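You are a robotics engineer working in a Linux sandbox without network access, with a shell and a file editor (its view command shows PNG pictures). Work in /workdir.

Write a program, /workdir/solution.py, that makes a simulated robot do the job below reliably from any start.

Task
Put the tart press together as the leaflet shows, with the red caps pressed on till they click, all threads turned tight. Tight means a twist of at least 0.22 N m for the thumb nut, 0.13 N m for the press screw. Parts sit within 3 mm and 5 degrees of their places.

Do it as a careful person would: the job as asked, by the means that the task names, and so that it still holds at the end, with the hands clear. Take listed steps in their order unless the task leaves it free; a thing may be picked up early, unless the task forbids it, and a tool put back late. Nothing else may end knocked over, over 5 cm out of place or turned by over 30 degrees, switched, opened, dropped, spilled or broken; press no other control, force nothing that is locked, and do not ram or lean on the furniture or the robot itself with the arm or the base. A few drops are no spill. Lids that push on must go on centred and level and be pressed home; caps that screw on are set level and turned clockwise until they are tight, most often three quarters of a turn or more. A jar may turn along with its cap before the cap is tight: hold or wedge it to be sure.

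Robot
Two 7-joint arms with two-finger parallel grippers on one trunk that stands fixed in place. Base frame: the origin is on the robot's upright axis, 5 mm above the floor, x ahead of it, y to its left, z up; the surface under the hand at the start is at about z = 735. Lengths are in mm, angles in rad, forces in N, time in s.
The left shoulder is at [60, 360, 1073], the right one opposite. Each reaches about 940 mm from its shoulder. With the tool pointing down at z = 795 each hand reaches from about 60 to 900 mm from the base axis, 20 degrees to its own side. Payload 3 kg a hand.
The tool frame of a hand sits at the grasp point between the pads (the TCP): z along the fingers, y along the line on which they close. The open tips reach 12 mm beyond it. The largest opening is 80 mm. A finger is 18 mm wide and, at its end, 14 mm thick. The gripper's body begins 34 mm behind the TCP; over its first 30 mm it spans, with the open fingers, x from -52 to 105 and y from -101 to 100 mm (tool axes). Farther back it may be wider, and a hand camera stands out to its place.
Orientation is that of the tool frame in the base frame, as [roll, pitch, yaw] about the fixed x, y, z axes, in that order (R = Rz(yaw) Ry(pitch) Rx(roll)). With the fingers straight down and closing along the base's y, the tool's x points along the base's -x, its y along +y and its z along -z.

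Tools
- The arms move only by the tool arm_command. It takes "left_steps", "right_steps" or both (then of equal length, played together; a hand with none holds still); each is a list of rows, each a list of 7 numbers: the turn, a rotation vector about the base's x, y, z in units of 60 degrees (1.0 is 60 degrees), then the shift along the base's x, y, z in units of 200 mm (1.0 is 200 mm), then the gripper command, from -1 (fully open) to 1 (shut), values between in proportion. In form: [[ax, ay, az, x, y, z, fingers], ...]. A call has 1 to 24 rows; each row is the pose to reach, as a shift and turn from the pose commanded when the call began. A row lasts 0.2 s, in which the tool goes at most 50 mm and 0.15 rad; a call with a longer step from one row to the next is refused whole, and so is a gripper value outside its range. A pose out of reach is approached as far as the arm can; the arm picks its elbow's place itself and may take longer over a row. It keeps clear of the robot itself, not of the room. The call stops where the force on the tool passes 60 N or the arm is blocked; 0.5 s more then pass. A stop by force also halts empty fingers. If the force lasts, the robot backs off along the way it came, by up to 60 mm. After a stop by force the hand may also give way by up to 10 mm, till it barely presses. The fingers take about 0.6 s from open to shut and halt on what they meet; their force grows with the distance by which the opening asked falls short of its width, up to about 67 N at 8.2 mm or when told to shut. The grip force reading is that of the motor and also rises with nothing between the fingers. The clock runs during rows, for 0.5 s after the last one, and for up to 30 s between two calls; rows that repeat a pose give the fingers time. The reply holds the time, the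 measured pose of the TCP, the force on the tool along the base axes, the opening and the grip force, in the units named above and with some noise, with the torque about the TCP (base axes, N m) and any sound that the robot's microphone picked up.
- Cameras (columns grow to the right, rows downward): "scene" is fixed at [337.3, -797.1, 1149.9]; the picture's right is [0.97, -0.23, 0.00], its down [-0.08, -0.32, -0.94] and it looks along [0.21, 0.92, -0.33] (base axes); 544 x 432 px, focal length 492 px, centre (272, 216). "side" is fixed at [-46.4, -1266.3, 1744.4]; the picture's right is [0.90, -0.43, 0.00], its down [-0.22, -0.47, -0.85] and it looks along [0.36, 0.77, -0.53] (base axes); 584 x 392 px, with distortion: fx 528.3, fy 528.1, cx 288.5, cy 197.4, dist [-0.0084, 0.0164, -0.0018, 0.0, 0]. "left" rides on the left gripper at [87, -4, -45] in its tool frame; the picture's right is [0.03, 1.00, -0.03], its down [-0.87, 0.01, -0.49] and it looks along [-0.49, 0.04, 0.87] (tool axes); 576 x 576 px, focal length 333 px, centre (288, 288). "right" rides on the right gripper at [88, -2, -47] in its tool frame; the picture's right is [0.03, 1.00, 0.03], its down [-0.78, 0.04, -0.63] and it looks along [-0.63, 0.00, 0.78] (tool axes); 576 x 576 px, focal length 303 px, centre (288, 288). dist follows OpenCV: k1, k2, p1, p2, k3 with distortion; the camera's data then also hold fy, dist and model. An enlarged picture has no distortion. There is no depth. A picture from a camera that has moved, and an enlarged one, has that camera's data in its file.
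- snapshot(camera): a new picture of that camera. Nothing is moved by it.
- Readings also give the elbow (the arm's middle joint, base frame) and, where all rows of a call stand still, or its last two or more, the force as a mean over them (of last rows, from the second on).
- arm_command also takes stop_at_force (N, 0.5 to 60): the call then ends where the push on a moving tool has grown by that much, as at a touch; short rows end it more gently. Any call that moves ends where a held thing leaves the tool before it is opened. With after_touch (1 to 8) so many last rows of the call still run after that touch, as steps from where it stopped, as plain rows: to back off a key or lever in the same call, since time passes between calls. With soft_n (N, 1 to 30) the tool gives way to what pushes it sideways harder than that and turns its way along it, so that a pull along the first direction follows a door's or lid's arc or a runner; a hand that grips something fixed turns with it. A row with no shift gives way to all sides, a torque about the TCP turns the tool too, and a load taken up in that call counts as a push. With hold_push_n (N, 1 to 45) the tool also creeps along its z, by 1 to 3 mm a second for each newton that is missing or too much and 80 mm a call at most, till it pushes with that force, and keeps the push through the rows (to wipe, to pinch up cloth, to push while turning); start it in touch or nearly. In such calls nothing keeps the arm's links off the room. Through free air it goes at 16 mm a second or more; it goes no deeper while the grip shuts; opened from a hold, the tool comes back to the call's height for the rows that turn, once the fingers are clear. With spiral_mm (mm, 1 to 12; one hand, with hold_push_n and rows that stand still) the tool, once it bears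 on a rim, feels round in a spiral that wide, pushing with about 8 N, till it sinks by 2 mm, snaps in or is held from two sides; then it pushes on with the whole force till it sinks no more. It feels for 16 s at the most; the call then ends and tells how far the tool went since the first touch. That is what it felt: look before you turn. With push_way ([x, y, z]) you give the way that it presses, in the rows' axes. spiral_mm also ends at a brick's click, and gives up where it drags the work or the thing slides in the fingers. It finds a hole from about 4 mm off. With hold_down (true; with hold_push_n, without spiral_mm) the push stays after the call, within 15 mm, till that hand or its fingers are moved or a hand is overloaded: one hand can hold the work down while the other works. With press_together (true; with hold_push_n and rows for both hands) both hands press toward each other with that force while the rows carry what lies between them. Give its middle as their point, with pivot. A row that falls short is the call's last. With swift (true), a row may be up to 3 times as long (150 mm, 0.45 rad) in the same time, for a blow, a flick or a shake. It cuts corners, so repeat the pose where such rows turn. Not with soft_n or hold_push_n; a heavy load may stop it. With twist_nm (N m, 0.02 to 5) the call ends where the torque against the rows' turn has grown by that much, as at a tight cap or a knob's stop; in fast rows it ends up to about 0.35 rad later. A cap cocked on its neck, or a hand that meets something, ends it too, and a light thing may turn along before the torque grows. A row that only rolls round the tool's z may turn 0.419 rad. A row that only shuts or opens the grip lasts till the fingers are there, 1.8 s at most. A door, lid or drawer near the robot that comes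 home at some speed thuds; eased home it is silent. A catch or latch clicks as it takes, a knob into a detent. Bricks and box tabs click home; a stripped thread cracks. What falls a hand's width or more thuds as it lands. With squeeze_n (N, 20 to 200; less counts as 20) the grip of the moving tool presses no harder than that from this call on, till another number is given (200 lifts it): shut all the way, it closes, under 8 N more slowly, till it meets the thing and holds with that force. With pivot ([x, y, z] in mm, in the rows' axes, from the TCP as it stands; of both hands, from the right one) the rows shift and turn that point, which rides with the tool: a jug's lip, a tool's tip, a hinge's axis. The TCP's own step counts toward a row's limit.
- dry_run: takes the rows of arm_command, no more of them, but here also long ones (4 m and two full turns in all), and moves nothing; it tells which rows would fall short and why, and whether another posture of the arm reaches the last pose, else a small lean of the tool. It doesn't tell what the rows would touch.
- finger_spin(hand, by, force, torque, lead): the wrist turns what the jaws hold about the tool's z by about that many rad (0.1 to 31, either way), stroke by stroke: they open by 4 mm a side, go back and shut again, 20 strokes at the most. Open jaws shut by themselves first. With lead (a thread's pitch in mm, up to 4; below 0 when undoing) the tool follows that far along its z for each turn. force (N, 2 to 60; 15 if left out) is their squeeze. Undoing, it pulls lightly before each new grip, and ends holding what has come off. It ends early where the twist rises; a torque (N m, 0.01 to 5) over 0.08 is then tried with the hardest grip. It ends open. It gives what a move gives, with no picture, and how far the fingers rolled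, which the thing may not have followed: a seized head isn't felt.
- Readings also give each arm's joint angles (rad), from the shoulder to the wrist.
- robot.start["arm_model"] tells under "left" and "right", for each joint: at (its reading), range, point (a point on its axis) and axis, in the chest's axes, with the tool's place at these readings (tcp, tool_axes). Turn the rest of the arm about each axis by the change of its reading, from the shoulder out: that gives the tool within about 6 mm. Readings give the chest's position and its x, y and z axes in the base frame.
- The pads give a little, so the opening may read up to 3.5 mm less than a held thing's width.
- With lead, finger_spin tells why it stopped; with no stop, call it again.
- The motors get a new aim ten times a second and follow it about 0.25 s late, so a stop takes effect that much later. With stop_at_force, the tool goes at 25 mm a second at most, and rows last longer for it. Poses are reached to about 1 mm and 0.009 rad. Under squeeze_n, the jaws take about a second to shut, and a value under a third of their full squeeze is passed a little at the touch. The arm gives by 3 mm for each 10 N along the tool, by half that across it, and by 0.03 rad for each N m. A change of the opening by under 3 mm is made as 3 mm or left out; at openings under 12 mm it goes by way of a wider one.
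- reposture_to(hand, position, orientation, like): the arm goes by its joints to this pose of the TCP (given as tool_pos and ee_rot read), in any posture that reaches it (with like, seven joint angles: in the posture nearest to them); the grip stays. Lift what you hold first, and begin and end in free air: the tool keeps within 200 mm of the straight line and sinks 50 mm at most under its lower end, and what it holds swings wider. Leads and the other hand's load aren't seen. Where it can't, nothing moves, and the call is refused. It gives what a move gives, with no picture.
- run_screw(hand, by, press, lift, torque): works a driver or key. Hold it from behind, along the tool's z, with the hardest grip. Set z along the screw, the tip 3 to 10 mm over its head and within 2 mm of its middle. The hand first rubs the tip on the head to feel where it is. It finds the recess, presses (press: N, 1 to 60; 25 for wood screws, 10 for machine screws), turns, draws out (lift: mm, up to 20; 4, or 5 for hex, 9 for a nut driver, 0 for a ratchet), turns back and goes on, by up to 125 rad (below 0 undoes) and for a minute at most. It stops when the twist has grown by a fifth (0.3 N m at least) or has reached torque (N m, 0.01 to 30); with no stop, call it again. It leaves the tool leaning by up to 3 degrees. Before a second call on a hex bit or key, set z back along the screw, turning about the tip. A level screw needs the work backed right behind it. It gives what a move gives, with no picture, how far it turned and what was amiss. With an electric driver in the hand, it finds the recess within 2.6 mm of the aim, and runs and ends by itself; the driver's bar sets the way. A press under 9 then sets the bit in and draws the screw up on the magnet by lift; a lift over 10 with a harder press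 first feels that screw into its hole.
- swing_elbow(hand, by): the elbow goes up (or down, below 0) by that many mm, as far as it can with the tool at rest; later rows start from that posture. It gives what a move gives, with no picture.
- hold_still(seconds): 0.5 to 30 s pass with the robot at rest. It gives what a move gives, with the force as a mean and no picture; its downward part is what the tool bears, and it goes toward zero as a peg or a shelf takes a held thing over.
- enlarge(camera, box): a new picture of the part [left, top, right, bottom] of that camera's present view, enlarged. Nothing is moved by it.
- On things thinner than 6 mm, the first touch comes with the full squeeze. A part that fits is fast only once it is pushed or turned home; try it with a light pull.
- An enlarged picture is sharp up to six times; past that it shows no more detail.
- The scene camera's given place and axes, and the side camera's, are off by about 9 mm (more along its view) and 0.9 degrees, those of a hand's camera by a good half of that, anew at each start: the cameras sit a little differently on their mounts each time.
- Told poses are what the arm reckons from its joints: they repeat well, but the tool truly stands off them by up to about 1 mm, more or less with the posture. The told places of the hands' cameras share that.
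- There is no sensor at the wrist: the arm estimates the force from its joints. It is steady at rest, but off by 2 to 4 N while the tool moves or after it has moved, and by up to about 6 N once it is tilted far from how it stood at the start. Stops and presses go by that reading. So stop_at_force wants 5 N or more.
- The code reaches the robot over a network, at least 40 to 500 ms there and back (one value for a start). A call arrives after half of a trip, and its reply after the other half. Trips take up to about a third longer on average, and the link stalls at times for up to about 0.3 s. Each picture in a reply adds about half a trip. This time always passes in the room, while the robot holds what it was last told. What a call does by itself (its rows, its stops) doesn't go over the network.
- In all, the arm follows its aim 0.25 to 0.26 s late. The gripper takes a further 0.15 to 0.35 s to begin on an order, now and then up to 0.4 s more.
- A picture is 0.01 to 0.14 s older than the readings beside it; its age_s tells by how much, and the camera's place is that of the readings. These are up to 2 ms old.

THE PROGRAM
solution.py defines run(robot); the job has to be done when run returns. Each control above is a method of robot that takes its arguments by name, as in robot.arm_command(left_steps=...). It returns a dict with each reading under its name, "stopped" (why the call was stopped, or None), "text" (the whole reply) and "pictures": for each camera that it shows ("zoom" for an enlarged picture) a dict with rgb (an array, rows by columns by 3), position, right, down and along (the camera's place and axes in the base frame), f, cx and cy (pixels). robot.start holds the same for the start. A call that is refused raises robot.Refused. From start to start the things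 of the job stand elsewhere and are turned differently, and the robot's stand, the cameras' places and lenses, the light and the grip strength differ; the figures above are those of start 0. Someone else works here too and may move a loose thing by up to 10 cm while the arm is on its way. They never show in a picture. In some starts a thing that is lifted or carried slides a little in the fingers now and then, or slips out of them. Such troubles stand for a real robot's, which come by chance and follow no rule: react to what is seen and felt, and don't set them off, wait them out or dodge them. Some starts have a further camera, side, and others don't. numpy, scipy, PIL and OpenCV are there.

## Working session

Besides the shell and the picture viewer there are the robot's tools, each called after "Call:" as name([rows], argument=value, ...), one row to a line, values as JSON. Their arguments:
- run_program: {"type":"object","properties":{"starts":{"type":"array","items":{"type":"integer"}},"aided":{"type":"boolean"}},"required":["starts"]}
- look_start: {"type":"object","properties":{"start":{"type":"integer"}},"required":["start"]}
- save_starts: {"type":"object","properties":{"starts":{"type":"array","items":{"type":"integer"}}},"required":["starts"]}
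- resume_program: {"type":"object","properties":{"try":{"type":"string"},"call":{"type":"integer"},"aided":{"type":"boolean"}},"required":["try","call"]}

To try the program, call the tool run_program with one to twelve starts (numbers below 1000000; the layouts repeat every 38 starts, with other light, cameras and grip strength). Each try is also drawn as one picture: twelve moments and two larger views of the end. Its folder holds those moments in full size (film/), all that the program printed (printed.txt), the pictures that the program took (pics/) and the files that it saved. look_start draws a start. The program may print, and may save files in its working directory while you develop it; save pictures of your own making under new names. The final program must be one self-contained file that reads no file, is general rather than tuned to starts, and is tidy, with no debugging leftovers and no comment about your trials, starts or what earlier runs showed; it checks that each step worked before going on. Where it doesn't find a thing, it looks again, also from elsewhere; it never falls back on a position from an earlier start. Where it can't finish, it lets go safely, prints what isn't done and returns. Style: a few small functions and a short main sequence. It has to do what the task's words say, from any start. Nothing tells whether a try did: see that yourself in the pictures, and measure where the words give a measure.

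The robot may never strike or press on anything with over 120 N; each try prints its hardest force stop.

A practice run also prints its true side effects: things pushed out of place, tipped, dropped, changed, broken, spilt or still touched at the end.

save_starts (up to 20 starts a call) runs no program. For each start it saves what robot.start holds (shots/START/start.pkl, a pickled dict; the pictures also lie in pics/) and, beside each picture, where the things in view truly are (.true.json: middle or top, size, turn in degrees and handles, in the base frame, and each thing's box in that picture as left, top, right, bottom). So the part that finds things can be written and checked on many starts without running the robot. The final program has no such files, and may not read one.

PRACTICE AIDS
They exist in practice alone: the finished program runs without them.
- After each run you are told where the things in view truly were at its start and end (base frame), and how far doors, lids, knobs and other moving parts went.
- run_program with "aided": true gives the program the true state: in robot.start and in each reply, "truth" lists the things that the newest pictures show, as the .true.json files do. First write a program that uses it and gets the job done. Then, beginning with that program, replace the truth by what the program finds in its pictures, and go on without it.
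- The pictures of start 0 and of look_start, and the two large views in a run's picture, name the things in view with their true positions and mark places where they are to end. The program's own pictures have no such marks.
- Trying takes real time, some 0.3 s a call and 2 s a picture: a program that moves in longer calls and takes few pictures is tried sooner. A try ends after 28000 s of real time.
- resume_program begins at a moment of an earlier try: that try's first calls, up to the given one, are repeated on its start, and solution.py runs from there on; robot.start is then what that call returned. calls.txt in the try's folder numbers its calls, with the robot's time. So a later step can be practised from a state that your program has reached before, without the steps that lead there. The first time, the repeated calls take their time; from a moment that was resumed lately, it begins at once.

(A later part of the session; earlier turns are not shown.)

```bash
cd /workdir && cat dev/src/d_search.py dev/src/f_find.py dev/src/i_scene.py dev/src/h_calib.py
```

```text
# ---------------------------------------------------------------- finding things

class EdgeMap:
    """The level edges on which several views agree, as seen from above at 1 mm a cell."""

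    def __init__(self, views, level, low, high):
        self.views, self.level, self.low = views, level, np.array(low, float)
        self.size = tuple(np.subtract(high, low).astype(int))
        self.layers = []
        cells = self.cells(0, 100).astype("f4")
        for view in views:
            eye, pixels = view.camera[:3, 3], view.project(cells)
            coarse = np.maximum(norm(cells - eye.astype("f4"), axis=2) / view.f, 1).astype("f4")
            image = sample(view.image, pixels)
            dx, dy = (cv2.Sobel(image, -1, *order, scale=1 / 8) for order in ((0, 1), (1, 0)))
            xx, yy, xy = (cv2.transform(a * b, np.ones((1, 3))) for a, b in ((dx, dx), (dy, dy), (dx, dy)))
            weight = sample(view.open, pixels) / coarse ** 2
            gain = weight / (cv2.dilate(xx + yy, np.ones((3, 3))) + (0.1 / coarse) ** 2)
            self.layers.append((eye, np.dstack([(xx - yy) * gain, 2 * xy * gain, weight]).astype("f2")))

    def cells(self, height, margin=0):
        return grid(*(np.arange(-margin, n + margin) + a for a, n in zip(self.low, self.size)), [self.level + height])[:, :, 0]

    def at(self, height):
        """Edges at that height over the level: cosine and sine of twice the normal's angle."""
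        total = 0
        for eye, layer in self.layers:
            zoom = (eye[2] - self.level) / (eye[2] - self.level - height)
            row, column = (eye[:2] - self.low) * (1 - zoom) + 100
            total = total + cv2.warpAffine(layer.astype("f4"), np.array([[zoom, 0, column], [0, zoom, row]]), self.size[::-1],
                                           flags=cv2.INTER_LINEAR | cv2.WARP_INVERSE_MAP)
        return total[..., :2] / (total[..., 2:] + 0.1)

    def matches(self, shape, rim, foot, count, turns=(0,), step=1):
        """The poses, with the shape's origin at height foot, whose creases at its rim fit best."""
        field = cv2.GaussianBlur(self.at(foot + rim), (0, 0), 0.6 * step)[::step, ::step]
        points, tangents = (np.vstack(column) for column in zip(*shape.creases))
        on_rim = abs(points[:, 2] - rim) < 0.3
        points, tangents = points[on_rim] / step, tangents[on_rim]
        half = int(norm(points[:, :2], axis=1).max()) + 2
        best, best_turn = np.zeros((2, *field.shape[:2]), "f4")
        for turn in turns:
            kernel = np.zeros((2 * half + 1, 2 * half + 1, 2), "f4")
            twice = 2 * (np.arctan2(tangents[:, 1], tangents[:, 0]) + turn)
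            cells = np.rint(apply(yawed(turn), points)[:, :2] + half).astype(int)
            np.add.at(kernel, tuple(cells.T), -np.c_[np.cos(twice), np.sin(twice)] / len(points))
            merit = sum(cv2.filter2D(field[..., k], -1, kernel[..., k], borderType=0) for k in (0, 1))
            best_turn[merit > best] = turn
            best = np.maximum(best, merit)
        peaks = np.argwhere((best == ndimage.maximum_filter(best, 9)) & (best > 0.08))
        peaks = sorted(map(tuple, peaks), key=lambda cell: -best[cell])[:count]
        return [(frame((*(self.low + np.multiply(cell, step)), self.level + foot), (0, 0, best_turn[cell])), best[cell])
                for cell in peaks]


WORK_AREA = (280, -620), (990, 640)
COLOURS = {"grey": (5.1, -0.05, -0.1), "dark": (4.05, -0.05, 0), "black": (3.55, -0.05, -0.05), "brass": (4.6, 0.2, 0.9),
           "red": (4.4, 1.1, 0.1), "blue": (4.6, -0.85, -0.6), "green": (4.45, -0.9, 0.05), "wood": (4.5, 0.3, 0.4)}
TABLE_LIGHT = 4.9
TO_HUES = np.array([[1 / 3, 1 / 3, 1 / 3], [1, -1, 0], [0, 1, -1]]).T     # from the logarithms of red, green, blue


def best(things):
    return max(things, key=lambda thing: thing.score)


def nearest_views(views, points, count=3):
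    showing = [view for view in views if view.shows(view.project(points)).mean() > 0.7]
    return sorted(showing, key=lambda view: norm(view.camera[:3, 3] - points.mean(0)))[:count]


def colour_miss(thing, views, colour):
    points = (thing.cloud * 0.85 + thing.middle * 0.15)[None]
    seen = np.median([np.median(sample(view.image, view.project(points))[0], 0) for view in views], 0)
    return max(norm(seen @ TO_HUES - COLOURS[colour]) - 0.4, 0)


def judged(thing, views, colour, doubt, reaches=(3, 2, 1)):
    """The thing refined on its nearest views; its edges and colour add to its score."""
    views = nearest_views(views, thing.cloud)
    if not views:
        return thing
    seen = best(refine(thing.put(thing.pose @ yawed(roll)), views, doubt, reaches) for roll in thing.shape.rolls)
    seen.score += thing.score - 0.5 * colour_miss(seen, views, colour)
    return seen


def find_standing(edges, name, shape, rim, colour, count, foot=0):
    """A thing that stands on the table, or lies about level on something at the height foot."""
    turns, step = (np.arange(0, np.pi, 0.035), 2) if shape.boxes else ((0,), 1)
    doubt = (3, 3, foot / 2, foot / 100, foot / 100, 0.05 * bool(shape.boxes))
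    for pose, merit in edges.matches(shape, rim, foot, count, turns, step):
        yield judged(Thing(name, shape, pose, merit), edges.views, colour, doubt)


def resting_poses(shape):
    """The ways in which a turned part can stand or lie, with its middle over the origin."""
    form, middle = shape.turned[0][1], (0, shape.cloud[:, 2].mean())
    hull = ConvexHull(np.vstack([form, form * (-1, 1)]))
    for (a, b), (x, z, offset) in zip(hull.points[hull.simplices], hull.equations):
        if (a - middle) @ (b - a) < 0 < (b - middle) @ (b - a) and x > -1e-6 and norm(b - a) > 7:
            pose = rise(-offset) @ pitched(np.arctan2(x, -z))
            yield frame((-apply(pose, shape.cloud)[:, 0].mean(), 0, 0)) @ pose


def all_round(pose):
    """The pose of a turned part, turned about the upright in as many steps as its tilt calls for."""
    return [yawed(turn) @ pose for turn in np.linspace(0, 2 * np.pi, 1 + int(24 * norm(pose[:2, 2])), False)]


def coloured_spots(edges, colour, floor, height, known, taken, count):
    """The places of the floor that look most like the colour at that height over it, where no known thing is in the way."""
    cells, miss, seen = floor + (0, 0, height), 0.5, 0.2
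    for view in edges.views:
        pixels = view.project(cells)
        shown, hues = sample(view.clear_of(known), pixels), sample(view.image, pixels) @ TO_HUES
        if shown.any():
            hues[..., 0] += TABLE_LIGHT - np.median(hues[shown > 0, 0])
            miss, seen = miss + shown * norm(hues - COLOURS[colour], axis=2), seen + shown
    miss = ndimage.gaussian_filter(miss / seen, 1.2)
    miss[taken(cells)] = np.inf
    spots = np.argwhere(miss == ndimage.minimum_filter(miss, 15))
    return [floor[spot] for spot in sorted(map(tuple, spots), key=lambda spot: miss[spot])[:count]]


def find_resting(edges, name, shape, floor, known, taken, count):
    """A turned part in any of its resting poses, sought at the unexplained spots of its colour."""
    colour, shifts = KINDS[name].colour, level_shifts(24, 3)
    for spot in coloured_spots(edges, colour, floor, 0.9 * min(shape.radius, shape.height), known, taken, count):
        views = nearest_views(edges.views, spot[None])
        for rest in resting_poses(shape):
            things = [best_shift(Thing(name, shape, frame(spot) @ pose), views, shifts, 2.5, fill=1) for pose in all_round(rest)]
            for thing in sorted(things, key=lambda thing: 0.3 * taken(thing.cloud).mean() - thing.score)[:2]:
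                yield judged(thing, views, colour, (3, 3, 0.1, 0.002, 0.002, 0.3), (4, 3, 2, 1))


def closer_fit(guess, views, floor, others):
    """The part as close views show it: in a resting pose on the floor under the guess, or else propped up anyhow."""
    def fitted(things, doubt):
        return [refine(thing, views, doubt, others=others) for thing in sorted(things, key=lambda thing: -thing.score)[:3]]

    def evidence(thing):
        return (thing.score - 0.3) * sum(len(view.outline(thing.shape, thing.pose, others)[0]) for view in views)

    def tried(pose, shifts):
        return [best_shift(guess.put(frame(floor) @ turned), views, shifts, 2, others, 0.5) for turned in all_round(pose)]

    if guess.shape.boxes:
        return refine(guess, views, (3, 3, 5, 0.1, 0.1, 0.1), (5, 4, 3, 2, 1, 0.6), others)
    shifts = grid(spread(-15, 15, 3), spread(-15, 15, 3), spread(-12, 12, 4)).reshape(-1, 3) + guess.middle - floor
    resting = [thing for rest in resting_poses(guess.shape)
               for thing in fitted(tried(rest, level_shifts(24, 2)), (3, 3, 0.5, 0, 0, 0.2))]
    propped = fitted([thing for tilt in spread(0, np.pi, 0.35)
                      for thing in tried(pitched(tilt) @ frame(-guess.shape.cloud.mean(0)), shifts)], (3, 3, 3, 0.2, 0.2, 0.2))
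    note('  fits', [(t.pose[2, 2], t.cloud[:, 2].min() - floor[2], t.score, int(evidence(t))) for l in (resting, propped) for t in sorted(l, key=evidence)[:-2:-1]])  # dev
    return max(resting + propped, key=lambda thing: evidence(thing) * (1 if thing in resting else 0.75))


def find_block(edges, scale, taken):
    shapes = [Shape(boxes=[((-32, -wide, 0), (32, wide, high))], scale=scale) for wide, high in ((32, 40), (20, 64))]
    return pick_out([block for shape in shapes for block in find_standing(edges, "block", shape, shape.height, "wood", 20)
                     if block.at[0] > 380 and not taken(block.at) and block.score > 0.3], ["block"])


def find_dishes(edges, taken, height=22):
    """The dishes and other wide, low things, each as a cloud of points that covers it."""
    cells, rims = edges.cells(height), norm(edges.at(height - 2), axis=2) > 0.45
    rims[rims] = ~taken(cells[rims])
    labels, count = ndimage.label(ndimage.maximum_filter(rims, 9))
    for label in range(1, count + 1):
        rim = np.argwhere(rims & (labels == label))
        if len(rim) > 150 and np.linalg.eigvalsh(np.cov(rim.T))[0] > 120 and rim[:, 0].mean() > 100:
            cover = cv2.fillConvexPoly(np.zeros(rims.shape, "u1"), cv2.convexHull(rim[:, ::-1].astype("i4")), 1)
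            cloud = np.vstack([cells[tuple(rim[::3].T)], cells[::5, ::5][cover[::5, ::5] > 0]])
            yield Thing("dish", SimpleNamespace(cloud=cloud), np.eye(4))


def find_leaflet(edges, scale):
    foot, card = (Shape(boxes=[((0, -212, low), (0.5, 212, high))], scale=scale) for low, high in ((-5, 0), (0, 307)))
    found = []
    for pose, merit in edges.matches(foot, 0, 2, 25, np.arange(-0.3, 0.3, 0.015), 2):
        pose = pose @ pitched(0.553)
        views = nearest_views(edges.views, apply(pose, card.cloud), 4)
        found.append(best_shift(Thing("leaflet", card, pose), views, spread(-60, 60, 2)[:, None] * pose[:3, 1], 3))
        found[-1].score += merit
    return best(found)


def find_wall(views, table):
    """The pose of the table's left edge, where the wall rises; y points into the wall."""
    edges = EdgeMap(views, table, (330, 400), (930, 850))
    return edges.matches(Shape(boxes=[((-280, 0, -5), (280, 0.5, 0))]), 0, 0, 1, np.arange(-0.2, 0.2, 0.01), 2)[0][0]


def overlap(one, other):
    """The share of one thing's top view that lies in the other's."""
    return np.mean(cKDTree(other.cloud[:, :2]).query(one.cloud[:, :2])[0] < 4)


def pick_out(found, names):
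    """The best of the things found, bars first: one for each name, no two in one place."""
    names, chosen = list(names), []
    for thing in sorted(found, key=lambda thing: (not thing.shape.boxes, -thing.score)):
        if thing.name in names and all(max(overlap(thing, other), overlap(other, thing)) < 0.4 for other in chosen):
            names.remove(thing.name)
            chosen.append(thing)
    return chosen


# ---------------------------------------------------------------- what is where

class Scene:
    """The table, the press so far, the loose parts and what else stands about."""

    def __init__(self, arms):
        self.arms, self.loose, self.placed, self.clutter = arms, [], [], []
        self.pending = None         # the job whose part is in its place but not yet known to be home
        views, bases = [], []
        for arm in arms:
            arm.swing(arm.rest)
        for arm in arms:
            views += survey(arm)
            bases.append(calibrate(arm, views[-len(SURVEY):]))
            arm.swing(arm.rest)
        *at, yaw, self.scale = np.mean(bases, 0)
        self.shapes = {name: shape.scaled(self.scale) for name, shape in SHAPES.items()}
        self.base = Thing("base", self.shapes["base"], frame(at, (0, 0, yaw)))
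        self.table = at[2] - PLATE * self.scale
        edges = EdgeMap(views, self.table, *WORK_AREA)
        self.wall, self.leaflet = find_wall(views, self.table), find_leaflet(edges, self.scale)
        self.read_table(edges)

    def read_table(self, edges):
        """Find the parts that stand upright, the wooden block, the parts that lie, and the rest."""
        taken = self.taken([self.base], 3)
        self.loose = pick_out([part for name in list(KINDS)[:-1] for part in self.standing(edges, name)
                               if part.score > 0.6 and taken(part.cloud).mean() < 0.4], self.missing())
        known = [self.base, *self.loose]
        known += find_block(edges, self.scale, self.taken(known, 12))
        taken = self.taken(known, 5)
        self.loose += pick_out([part for name in set(self.missing()) if not self.shapes[name].boxes for part in
                                find_resting(edges, name, self.shapes[name], edges.cells(0)[::3, ::3], known, taken, 6)
                                if part.score > 1.4 and taken(part.cloud).mean() < 0.4], self.missing())
        self.read_clutter(edges)

    def read_clutter(self, edges):
        known = [self.base, *self.loose]
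        self.clutter = find_block(edges, self.scale, self.taken(known, 12))
        self.clutter += find_dishes(edges, self.taken(known + self.clutter, 12))
        note('loose', len(self.loose), [(t.name[:3], int(t.at[0]), int(t.at[1]), t.score) for t in (self.clutter[:1] + self.loose[::-1])])  # dev

    def missing(self):
        wanted = Counter(name for name in KINDS for _ in self.free_seats(name))
        return list((wanted - Counter(part.name for part in self.loose)).elements())

    def standing(self, edges, name, foot=0):
        return find_standing(edges, name, self.shapes[name], KINDS[name].rim * self.scale, KINDS[name].colour, 8, foot)

    def guesses(self, edges, name):
        """The likeliest places of a part that has gone astray, which may also lie on the base or a bar."""
        known = [part for part in self.press if part.name == name]
        known += [part for part in self.loose if not part.shape.boxes or KINDS[part.name].colour == KINDS[name].colour]
        taken = self.taken(known + self.clutter, 4, -20)
        if self.shapes[name].boxes:
            found = [part for foot in (0, 10, 20) for part in self.standing(edges, name, foot)]
        else:
            found = [*self.standing(edges, name),
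                     *find_resting(edges, name, self.shapes[name], self.floor(edges.cells(0)[::3, ::3]), known, taken, 12)]
        return pick_out([part for part in found if taken(part.cloud).mean() < 0.4], [name] * 3)

    def floor(self, points):
        """The points, brought to the height of the table, or of the base or bar that is there."""
        heights = np.full(points.shape[:-1], self.table)
        for thing in self.press + self.loose:
            for _, corner in thing.shape.boxes:
                over = (abs(apply(inv(thing.pose), points)) < corner)[..., :2].all(-1)
                heights = np.maximum(heights, over * (thing.at[2] + corner[2]))
        return np.concatenate([points[..., :2], heights[..., None]], -1)

    def taken(self, things, margin, border=0):
        """A test for places that lie on these things, or by the leaflet or the wall."""
        def test(points):
            card = apply(inv(self.leaflet.pose), points)
            return ((tree.query(points[..., :2], distance_upper_bound=margin)[0] < margin)
                    | (card[..., 0] > -margin) & (abs(card[..., 1]) < self.leaflet.shape.radius + margin)
                    | (apply(inv(self.wall), points)[..., 1] > -25 - margin - border))

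        tree = cKDTree(clouds(things)[:, :2])
        return test

    @property
    def press(self):
        return [self.base] + [part.put(self.base.pose @ part.pose) for part in self.placed]

    def obstacles(self, but=None):
        return clouds(thing for thing in [self.leaflet, *self.clutter, *self.press, *self.loose] if thing is not but)

    def around(self, part):
        return [thing for thing in self.press + self.loose if thing is not part and cdist(thing.cloud, part.cloud).min() < 80]

    def width(self, name):
        return KINDS[name].width * self.scale

    def seat(self, name, x):
        return self.base.pose @ frame(np.array([x, 0, KINDS[name].level]) * self.scale)

    def seat_for(self, job):
        name = job.part.name
        return min((self.seat(name, x) for x in KINDS[name].seats), key=lambda seat: norm((seat - job.leave)[:2, 3]))

    def free_seats(self, name):
        return [x for x in KINDS[name].seats
                if not any(part.name == name and abs(part.at[0] - x) < 20 for part in self.placed)]

    def sight_base(self, view, others=()):
        """Take the base's place from this view, as the arm reckons it in its present posture."""
        seen = refine(self.base, [view], (1, 1, 1, 0, 0, 0.005), (2, 1.2, 0.7), [*self.press[1:], *others])
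        note('  base', seen.at - self.base.at, turn_of(seen.pose @ inv(self.base.pose))[2] * 1000, seen.score)  # dev
        if seen.score > 0.3:
            self.base = seen


PADS = Shape(boxes=[((-8.5, y, -5.4), (8.5, y + 9.2, 11.2)) for y in (40, -49.2)])
SURVEY = [(560, 300, 0), (760, 300, 0), (740, 50, 0), (600, 50, -1.57), (560, 50, 0), (360, 50, 0), (360, 320, 0)]


def look_from(arm, poses):
    for pose in poses:
        with suppress(Trouble):
            arm.swing(pose)
        arm.open(80)
        yield arm.look()


def survey(arm, shift=0):
    return list(look_from(arm, [downward((x - abs(shift) / 2, y * arm.sign + shift, 1080), yaw * arm.sign) for x, y, yaw in SURVEY]))


def calibrate(arm, views):
    """Set the arm's camera mount from its open pads and the base. Returns the base's x, y, z, yaw and scale."""
    def pads(numbers):
        arm.mount = frame(numbers[:3], numbers[3:6])
        return [(bare, PADS, bare.hand)] * 3

    def pads_and_base(numbers):
        pose = frame(numbers[6:9], (0, 0, numbers[9])) @ np.diag([*[numbers[10]] * 3, 1])
        return pads(numbers) + [(view, SHAPES["base"], pose) for view in views]

    bare, camera = deepcopy(views[0], {id(arm): arm}), views[0].told[:3, :3]
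    bare.image = np.mean([view.image for view in views], 0)
    shifts = grid(spread(-12, 12, 1.5), spread(-12, 12, 1.5), spread(-24, 24, 2)).reshape(-1, 3)
    seen = best_shift(Thing("pads", PADS, bare.hand), [bare], shifts @ camera.T)
    mount = fit(pads, [*(bare.hand[:3, 3] - seen.at) @ camera, 0, 0, 0], (2, 1.5, 1, 0.6), [10] * 3 + [1e-6] * 3)
    pads(mount)
    edges = EdgeMap([view.mask_hand() for view in views], 740, (380, -350), (850, 450))
    pose, _ = max((match for scale in (0.94, 0.99) for foot in range(0, 37, 6) for match in
                   edges.matches(SHAPES["base"].scaled(scale), 7 * scale, foot, 1, np.arange(0, np.pi, 0.06), 3)),
                  key=lambda match: match[1])
    doubt = [3] * 3 + [0.005] * 3 + [10] * 3 + [0.1, 0.02]
    numbers = fit(pads_and_base, [*mount, *pose[:3, 3], turn_of(pose)[2], 0.965], (10, 8, 6, 4, 3, 2, 1.5, 1), doubt)
    note('cal', arm.side, numbers[:3], numbers[3:6] * 1000, numbers[6:9], numbers[9:] * 1000)  # dev
    over = [downward(numbers[6:9] + (0, 0, 190), -yaw * arm.sign) for yaw in (0, 1.57, 3.14)]
    views = [view.mask_hand() for view in look_from(arm, over)]
    numbers = fit(pads_and_base, numbers, (2, 1.5, 1, 0.7, 0.5), doubt)
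    note('cal', arm.side, numbers[:3], numbers[3:6] * 1000, numbers[6:9], numbers[9:] * 1000)  # dev
    pads(numbers)
    return numbers[6:]
```

```bash
cd /workdir && cat dev/src/g_arm.py dev/src/j_plan.py
```

```text
# ---------------------------------------------------------------- the arms

DOWN = pitched(np.pi)       # the tool pointing down, its camera toward -x


def downward(at, yaw=0.0):
    return frame(at, (0, 0, yaw)) @ DOWN


class Linkage:
    """An arm's kinematics, for many postures at once."""

    def __init__(self, start, side):
        model = start["arm_model"][side]
        self.chest = frame(start["chest position"], turn_of(np.transpose(start["chest axes"])))
        self.tool = frame(model["tcp"], turn_of(np.transpose(model["tool_axes"])))
        self.at, self.range, self.point, self.axis = (np.array(model[key]) for key in ("at", "range", "point", "axis"))
        self.sign = 1 if side == "left" else -1

    def forward(self, joints):
        """The tool's poses, and a point and the axis of each joint."""
        poses, points, axes = np.tile(self.chest, (len(joints), 1, 1)), [], []
        for point, axis, angles in zip(self.point, self.axis, (joints - self.at).T):
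            step = np.tile(np.eye(4), (len(joints), 1, 1))
            step[:, :3, :3] = Rotation.from_rotvec(angles[:, None] * axis).as_matrix()
            step[:, :3, 3] = point - step[:, :3, :3] @ point
            poses = poses @ step
            points.append(poses[:, :3] @ (*point, 1))
            axes.append(poses[:, :3, :3] @ axis)
        return poses @ self.tool, np.stack(points, 1), np.stack(axes, 1)

    def solve(self, poses):
        """Joints for the poses, with the elbow up and a little inward, and their strain: under 1 is workable."""
        poses, rule = np.array(poses), np.array([0, 0.3, 1, 0, 0, 0, 0])
        joints = np.tile([0, 0.3, 0, 2, 0, 0.9, -0.8], (len(poses), 1))
        for _ in range(25):
            now, points, axes = self.forward(joints)
            miss = np.c_[(poses - now)[:, :3, 3] / 300,
                         Rotation.from_matrix((poses @ inv(now))[:, :3, :3]).as_rotvec(), -joints @ rule]
            slopes = np.dstack([np.cross(axes, now[:, None, :3, 3] - points) / 300, axes, np.tile(rule, (len(poses), 1))])
            step = np.linalg.solve(slopes @ slopes.transpose(0, 2, 1) + 1e-3 * np.eye(7), slopes @ miss[..., None])[..., 0]
            joints += np.c_[step[:, :6].clip(-0.3, 0.3), step[:, 6]]
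        middle = self.range.mean(1)
        joints = (joints - middle + np.pi) % (2 * np.pi) - np.pi + middle
        spare = np.minimum(joints - self.range[:, 0], self.range[:, 1] - joints)
        spare[:, 3] = np.minimum(joints[:, 3] - 0.5, 0.1 + 5 * spare[:, 3])
        spare[:, 5] = np.minimum(2 * joints[:, 5] - 0.2, spare[:, 5])       # the wrist locks up when straight
        return joints, np.maximum((0.7 - spare.min(1)) / 0.6, norm(miss, axis=1) / 0.003)

    def balls(self, joints):
        """Middles of balls of 62 mm radius that make up wrist, forearm and elbow."""
        _, points, axes = self.forward(joints)
        wrist, elbow = points[:, 5], points[:, 3]
        return np.stack([wrist + share * (elbow - wrist) + self.sign * side * axes[:, 5]
                         for share in (0, 0.2, 0.4) for side in (-70, 30)]
                        + [elbow + side * axes[:, 3] for side in (-55, 55)], 1)


class Arm:
    def __init__(self, robot, side):
        self.robot, self.side, self.links = robot, side, Linkage(robot.start, side)
        self.sign = self.links.sign
        self.rest = downward((350, 330 * self.sign, 1100))
        self.mount = np.eye(4)      # how the camera stands off its told place
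        self.fingers, self.clicked = -1.0, False
        self.load = None            # the part that it holds, in the hand's frame
        self.read(robot.start)
        self.aim = self.pose

    def read(self, reply):
        def reading(name):
            return np.array(reply[f"{self.side}_{name}"])

        self.pose = frame(reading("tool_pos"), Rotation.from_euler("xyz", reading("ee_rot")).as_rotvec())
        self.force, self.opening = reading("contact_force"), float(reading("gripper_width"))
        self.torque, self.joints = reading("wrist_torque"), reading("joint angles")  # dev
        self.clicked |= any(sound in str(reply.get("heard")) for sound in ("snap", "click"))

    def call(self, control, **arguments):
        try:
            return getattr(self.robot, control)(**arguments)
        except self.robot.Refused as refusal:
            raise Trouble(f"the robot refused a move: {refusal}") from None

    def arrive(self, reply, aim):
        """Take in a move's reply. Where the move fell short, the robot goes on from the pose it reached."""
        self.read(reply)
        miss = inv(aim) @ self.pose
        strayed = norm(miss[:3, 3]) > 3 + 0.6 * norm(self.force) or norm(turn_of(miss)) > 0.05
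        if (strayed or reply['stopped']) and 'as much as was asked' not in str(reply['stopped']): note('   move', self.side, miss[:3, 3], turn_of(miss) * 1000, self.force)  # dev
        self.aim = self.pose if strayed or reply["stopped"] else aim

    def look(self):
        return View(self.robot.snapshot(camera=self.side)["pictures"][self.side], self)

    def move(self, *goals, opening=None, step=45, turn_step=0.13, hold=0, **options):
        """Go straight through these poses and stay for so many rows. Returns the last reply."""
        if opening is not None:
            self.fingers = float(np.clip(1 - opening / 40, -1, 1))
        poses = [self.aim]
        for start, goal in zip([self.aim, *goals], goals):
            shift, turn = (goal - start)[:3, 3], turn_of(inv(start) @ goal)
            shares = np.linspace(0, 1, int(max(norm(shift) / step, norm(turn) / turn_step)) + 2)[1:]
            poses += [frame(shift * share) @ start @ frame(turn=turn * share) for share in shares]
        poses = poses[1:] + poses[-1:] * hold
        for first in range(0, len(poses), 22):
            rows = [[*(turn_of(pose @ inv(self.aim)) * 3 / np.pi).tolist(),
                     *((pose - self.aim)[:3, 3] / 200).tolist(), self.fingers] for pose in poses[first:first + 22]]
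            reply = self.call("arm_command", **{f"{self.side}_steps": rows}, **options)
            self.arrive(reply, poses[first + len(rows) - 1])
            if reply["stopped"]:
                break
        return reply

    def go(self, goal, **options):
        """A straight move through free air."""
        for _ in range(2):
            if self.move(goal, **options)["stopped"]:
                break
            if norm((self.pose - goal)[:3, 3]) < 4:
                return
        raise Trouble(f"the {self.side} hand did not get where it was sent")

    def swing(self, goal):
        """A move by the joints through free air, which ends in the arm's usual posture."""
        angles = Rotation.from_matrix(goal[:3, :3]).as_euler("xyz")
        self.arrive(self.call("reposture_to", hand=self.side, position=goal[:3, 3].tolist(), orientation=angles.tolist(),
                              like=self.links.solve([goal])[0][0].tolist()), goal)
        if abs(self.joints - self.links.solve([goal])[0][0]).max() > .1: note('  posture', self.joints, self.links.solve([goal]))  # dev
        if norm((self.pose - goal)[:3, 3]) > 8:
            raise Trouble(f"the {self.side} arm did not get where it was sent")

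    def feel(self, goal, force=6, step=3):
        """Go slowly toward the goal till the hand meets something. Returns whether it did."""
        start = self.aim
        touched = bool(self.move(goal, step=step, stop_at_force=force)["stopped"])
        if touched:
            way = unit((goal - start)[:3, 3])
            self.aim = frame(way * (way @ (self.pose - goal)[:3, 3])) @ goal
        return touched

    def land(self, goal, force=6, step=3):
        """Feel toward the goal, and once more after a touch, since the force reading can mislead."""
        return self.feel(goal, force, step) and self.feel(goal, force, step)

    def grip(self, squeeze):
        self.move(opening=0, hold=7, squeeze_n=squeeze)

    def open(self, opening):
        self.load = None
        self.move(opening=opening, hold=3)

    def spin(self, angle, lead, torque):
        """Turn what is between the fingers clockwise. Returns how far they rolled, and whether they were stopped."""
        reply = self.call("finger_spin", hand=self.side, by=angle, lead=min(lead, 4), torque=torque, force=25)
        self.read(reply)
        self.aim = self.pose
        if reply['stopped']: note('  spin stop', str(reply['stopped'])[:90])  # dev
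        return reply["fingers rolled"], bool(reply["stopped"])

    def twist(self, torque, width):
        """Grip what is between the fingers and try it slowly clockwise. Returns whether it withstands the torque."""
        self.grip(3000 * torque / width)
        return self.opening > width - 6 and bool(self.move(self.aim @ yawed(0.32), turn_step=0.015, twist_nm=torque)["stopped"])


# ---------------------------------------------------------------- planning

LEANS = (0, 0.2, -0.2, 0.35, -0.35, 0.5, -0.5, 0.65, -0.65, 0.8, -0.8, 1.05, -1.05, -1.3, -1.6, -1.9)
ROUND = [yawed(angle) for angle in np.radians(range(0, 360, 5))]
SLACK = 9           # by so much the jaws are wider than a part as they come and go
RUN_UP = 5          # so far from a bar the fingers come down to push it
FIRST_TURN = 0.8    # by so much a part is turned into its thread before it is let go


@dataclass
class Job:
    """An arm takes hold of a part with its hand at one pose, and lets go with it at another."""
    action: str
    cost: float
    arm: Arm
    part: Thing
    width: float
    take: np.ndarray
    leave: np.ndarray = None


def cheapest(jobs):
    return min((job for job in jobs if job.cost < np.inf), key=lambda job: job.cost, default=None)


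def room(scene, pose, balls, opening, points):
    """How far a hand and its arm stay from the points, and, but for the fingers, from table and wall."""
    boxes, near = hand_boxes(opening), apply(inv(pose), points)
    near = near[(abs(near - (25, 0, -120)) < (125, 135, 165)).all(1)][:, None]
    gaps = np.maximum(boxes[:, 0] - near, near - boxes[:, 1])
    gaps = norm(np.maximum(gaps, 0), axis=2) + np.minimum(gaps.max(2), 0)
    corners, high = apply(pose, HAND_CORNERS), points[points[:, 2] > balls[:, 2].min() - 90]
    return min(gaps.min(initial=30), cdist(balls, high).min(initial=92) - 62,
               corners[:, 2].min() - scene.table, -apply(inv(scene.wall), corners)[:, 1].max(),
               balls[:, 2].min() - scene.table - 70, -apply(inv(scene.wall), balls)[:, 1].max() - 70)


def costs(scene, arm, poses, width, points):
    """How awkward it is to come down to each of the hand poses; infinite where it cannot be done."""
    poses, found = np.array(poses), np.full(len(poses), np.inf)
    points = points[cKDTree(poses[:, :2, 3]).query(points[:, :2])[0] < 400]
    joints, strains = arm.links.solve(poses)
    other, = (other for other in scene.arms if other is not arm)
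    strains = np.max([strains, arm.links.solve(rise(120) @ poses)[1], 1.45 + poses[:, 2, 2],
                      (400 - norm((poses - other.rest)[:, :2, 3], axis=1)) / 150], 0)
    for n, (pose, balls, strain) in enumerate(zip(poses, arm.links.balls(joints), strains)):
        if strain < 1 and (gap := room(scene, pose, balls, width + SLACK, points)) > 1.5:
            found[n] = strain ** 2 + 12 / min(gap, 15) + 0.05 * pose[0, 0] + 3 * (1 + pose[2, 2])
    return found


def swept(costs, angle):
    """The costs of turning clockwise by that angle, given those of poses that go ROUND."""
    rounds = costs.reshape(-1, len(ROUND))
    return np.max([np.roll(rounds, n, 1) for n in range(int(angle / 2 / np.pi * len(ROUND)) + 1)], 0).ravel()


def grip_on(scene, name, lean, offset=0):
    """The hand's pose in the frame of a part that it grips; a lean above zero raises the camera."""
    height = max(KINDS[name].tips * scene.scale + 5, 5 * np.cos(lean) + 9 * abs(np.sin(lean)) + 1)
    return frame((offset, 0, height), (0, lean, 0)) @ rise(7) @ DOWN


def tips_on(place, lean):
    """The hand's pose with its fingertips resting on the place."""
    return place @ pitched(lean) @ frame((-8 * np.sign(lean), 0, 12)) @ DOWN


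def turns(part, count):
    """The turns about its axis that leave a part the same, and its y axis level."""
    up = part.pose[2, :3]
    if part.shape.boxes or abs(up[2]) > 0.97:
        return [yawed(angle) for angle in np.linspace(0, 2 * np.pi, 2 if part.shape.boxes else count, False)]
    return [yawed(np.arctan2(up[1], up[0]) + half) for half in (0, np.pi)]


def takes_on(scene, part, count, leans=None, offsets=(0,)):
    """Hand poses for gripping the part, from so many sides; at its usual lean unless others are given."""
    return [part.pose @ turn @ grip_on(scene, part.name, lean, offset) for turn, lean, offset in
            product(turns(part, count), leans or [KINDS[part.name].lean], offsets)]


def any_takes(scene, part):
    """All hand poses at which the part can be lifted, in lists by its width there."""
    yield scene.width(part.name), takes_on(scene, part, 36, LEANS, range(-30, 31, 15) if part.shape.boxes else (0, -3, 3))
    if part.name == "screw":        # by the faces of its knob
        rim = frame(np.multiply((14, 0, 67), scene.scale), (0, np.pi / 2, 0))
        yield 19 * scene.scale, [part.pose @ turns(part, 1)[0] @ rim @ yawed(side) @ pitched(lean) @ rise(7) @ DOWN
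                                 for side, lean in product((-np.pi / 2, np.pi / 2), LEANS[:9])]


def drop(scene, name):
    """How far a part slides down its post by itself, since the post's top would meet the palm."""
    kind = KINDS[name]
    return max((POST_TOP - kind.level - kind.tips) * scene.scale - 42, 0) * (kind.seats == POSTS)


def mounting_jobs(scene, part):
    """The ways to bring the part straight to a free seat."""
    name, width, points = part.name, scene.width(part.name), scene.obstacles(part)
    seats = [rise(drop(scene, name)) @ scene.seat(name, x) for x in scene.free_seats(name)]
    takes = takes_on(scene, part, len(ROUND))
    leaves = [pose for seat in seats for pose in takes_on(scene, part.put(seat), len(ROUND))]
    high = points[points[:, 2] > seats[0][2, 3] + KINDS[name].tips * scene.scale + 1]
    for arm in scene.arms:
        first = costs(scene, arm, takes, width, points)
        second = costs(scene, arm, leaves, width, high)
        if KINDS[name].lead:
            second = swept(second, FIRST_TURN)
        yield Job("mount", first.min() + second.min() + norm(arm.pose[:3, 3] - part.at) / 1000,
                  arm, part, width, takes[first.argmin()], leaves[second.argmin()])


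def gaps_at(scene, part, places):
    """How far the part would stay from all else at each of the places, as seen from above."""
    tree = cKDTree(scene.obstacles(part)[:, :2])
    return np.array([tree.query(apply(place, part.shape.cloud[::3])[:, :2])[0].min() for place in places])


def handiness(scene, part, places, offsets=(0,)):
    """What it would cost each arm to take the part in the usual way from each of the places."""
    takes = [take for place in places for take in takes_on(scene, part.put(place), 4, offsets=offsets)]
    return np.array([costs(scene, arm, takes, scene.width(part.name), scene.obstacles(part)).reshape(len(places), -1).min(1)
                     for arm in scene.arms])


def shifting_jobs(scene, action, part, width, takes, paths, later):
    """The jobs that lead the part along one of these paths of poses; later is what it costs to go on from there."""
    points = scene.obstacles(part)
    for arm in scene.arms:
        first = costs(scene, arm, takes, width, points) + np.sqrt(norm((takes @ rise(7))[:, :2, 3] - part.middle[:2], axis=1)) / 4
        for n in first.argsort()[:min(3, np.isfinite(first).sum())]:
            hands = paths @ inv(part.pose) @ takes[n]
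            second = costs(scene, arm, hands.reshape(-1, 4, 4), width, points).reshape(len(paths), -1).max(1) + later
            yield Job(action, first[n] + second.min(), arm, part, width, takes[n], hands[second.argmin(), -1])


def moving_jobs(scene, part):
    """The ways to carry the part to a roomy place on the table. All but the screw are to stand upright there."""
    rest = inv(frame((*part.middle[:2], scene.table))) @ part.pose if part.name == "screw" else np.eye(4)
    places = np.array([frame((x, y, scene.table), (0, 0, turn)) @ rest for x, y, turn in
                       product(range(380, 741, 40), range(-400, 401, 40), np.arange(8) * np.pi / 4)])
    gaps = gaps_at(scene, part, places)
    remote = norm(places[:, :2, 3] - (480, 0), axis=1) / 200 + 100 / gaps.clip(1, 80)
    chosen = [n for n in remote.argsort() if gaps[n] > 20 and norm(places[n, :3, 3] - part.at) > 60][:200]
    later = remote[chosen] + handiness(scene, part, places[chosen]).clip(0, 8).sum(0)
    for width, takes in any_takes(scene, part):
        yield from shifting_jobs(scene, "move", part, width, takes, places[chosen, None], later)


def sliding_jobs(scene, action, bar, width, takes, slides):
    """The jobs that bring a bar to a handier place by one of these slides, each a shift and a turn."""
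    paths = np.array([[frame(shift * share) @ bar.pose @ yawed(turn * share) for share in np.linspace(0, 1, 9)]
                      for shift, turn in [(np.zeros(3), 0), *slides]])
    gaps = gaps_at(scene, bar, paths.reshape(-1, 4, 4)).reshape(len(paths), -1)
    free = gaps.min(1) >= min(gaps[0, 0] - 1, 6)
    ends = paths[free, -1]
    later = np.minimum(handiness(scene, bar, ends), 8 + handiness(scene, bar, ends, (-110, 110))).min(0).clip(0, 20)
    later += 30 / gaps[free, -1].clip(5, 25) + norm(ends[:, :3, 3] - bar.at, axis=1) / 100
    if chosen := [n for n in later.argsort()[:12] if later[n] < later[0] - 1]:
        yield from shifting_jobs(scene, action, bar, width, takes, paths[free][chosen, ::2], later[chosen])


def dragging_jobs(scene, bar):
    """The ways to drag a bar over the table by any stretch of it."""
    skew = np.arctan(np.tan(turn_of(scene.base.pose @ inv(bar.pose))[2])).clip(-0.4, 0.4)
    takes = takes_on(scene, bar, 2, LEANS[:9], spread(-117, 117, 10) * scene.scale)
    return sliding_jobs(scene, "drag", bar, scene.width(bar.name), takes, product(level_shifts(90, 15), (0, skew)))


def pushing_jobs(scene, bar):
    """The ways to push a bar: at an end, at the middle of a side, or near the end of a side, which swings it round."""
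    pushes = [(0, 0, 19, 0), (1, 60, 11, 0), (1, 0, 11, -1), (1, 0, 11, 1)]
    for (axis, width, finger, end), sign in product(pushes, (-1, 1)):
        way = sign * bar.pose[:3, axis]
        start = frame(-way * (SLAB[1][axis] * scene.scale + finger + RUN_UP) + end * 100 * bar.pose[:3, 0]) @ bar.pose
        takes = [start @ yawed(side) @ grip_on(scene, bar.name, lean) for side, lean in product((-np.pi / 2, np.pi / 2), LEANS[:9])]
        slides = [(way * far, sign * end * far / 55) for far in (range(5, 31, 5) if end else range(15, 200, 15))]
        yield from sliding_jobs(scene, "push", bar, width, takes, slides)


def next_job(scene, name):
    """Mount a part of that name if one is at hand; else bring it to hand; else clear what hems it in."""
    parts = [part for part in scene.loose if part.name == name]
    if not parts:
        raise Trouble(f"no {name} is to be seen")
    if job := cheapest(job for part in parts for job in mounting_jobs(scene, part)):
        return job
    gaps = {part: min(cdist(part.cloud, wanted.cloud).min() for wanted in parts) for part in scene.loose}
    for part in sorted((part for part in gaps if gaps[part] < 100), key=gaps.get):
        kinds = (moving_jobs, dragging_jobs, pushing_jobs) if part.shape.boxes else (moving_jobs,)
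        if job := cheapest(job for jobs in kinds for job in jobs(scene, part)):
            return job
    raise Trouble(f"the {name} is out of the hands' reach")


def travel(scene, arm, goal, **options):
    """Go up, across and down to the goal, as low as leaves room. The other arm goes to rest first."""
    for other in scene.arms:
        if other is not arm and goal is not arm.rest and norm(other.pose - other.rest) > 10:
            travel(scene, other, other.rest)
    points, start = scene.obstacles(), arm.aim
    tree = cKDTree(points)
    for height in scene.table + np.arange(80, 360, 30):
        up, over = (rise(max(height - pose[2, 3], 0)) @ pose for pose in (start, goal))
        joints = np.linspace(*arm.links.solve([up, over])[0], 30)
        if all(room(scene, pose, balls, 80, points) > 20
               and (not arm.load or tree.query(apply(pose, arm.load.cloud[::3]))[0].min() > 20)
               for pose, balls in zip(arm.links.forward(joints)[0], arm.links.balls(joints))):
            break
    note('  travel', height - scene.table)  # dev
    if arm.links.solve([over])[1][0] > 2:
        raise Trouble(f"the {arm.side} arm has no clear way")
    arm.go(up)
    arm.swing(over)
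    arm.go(goal, **options)
```

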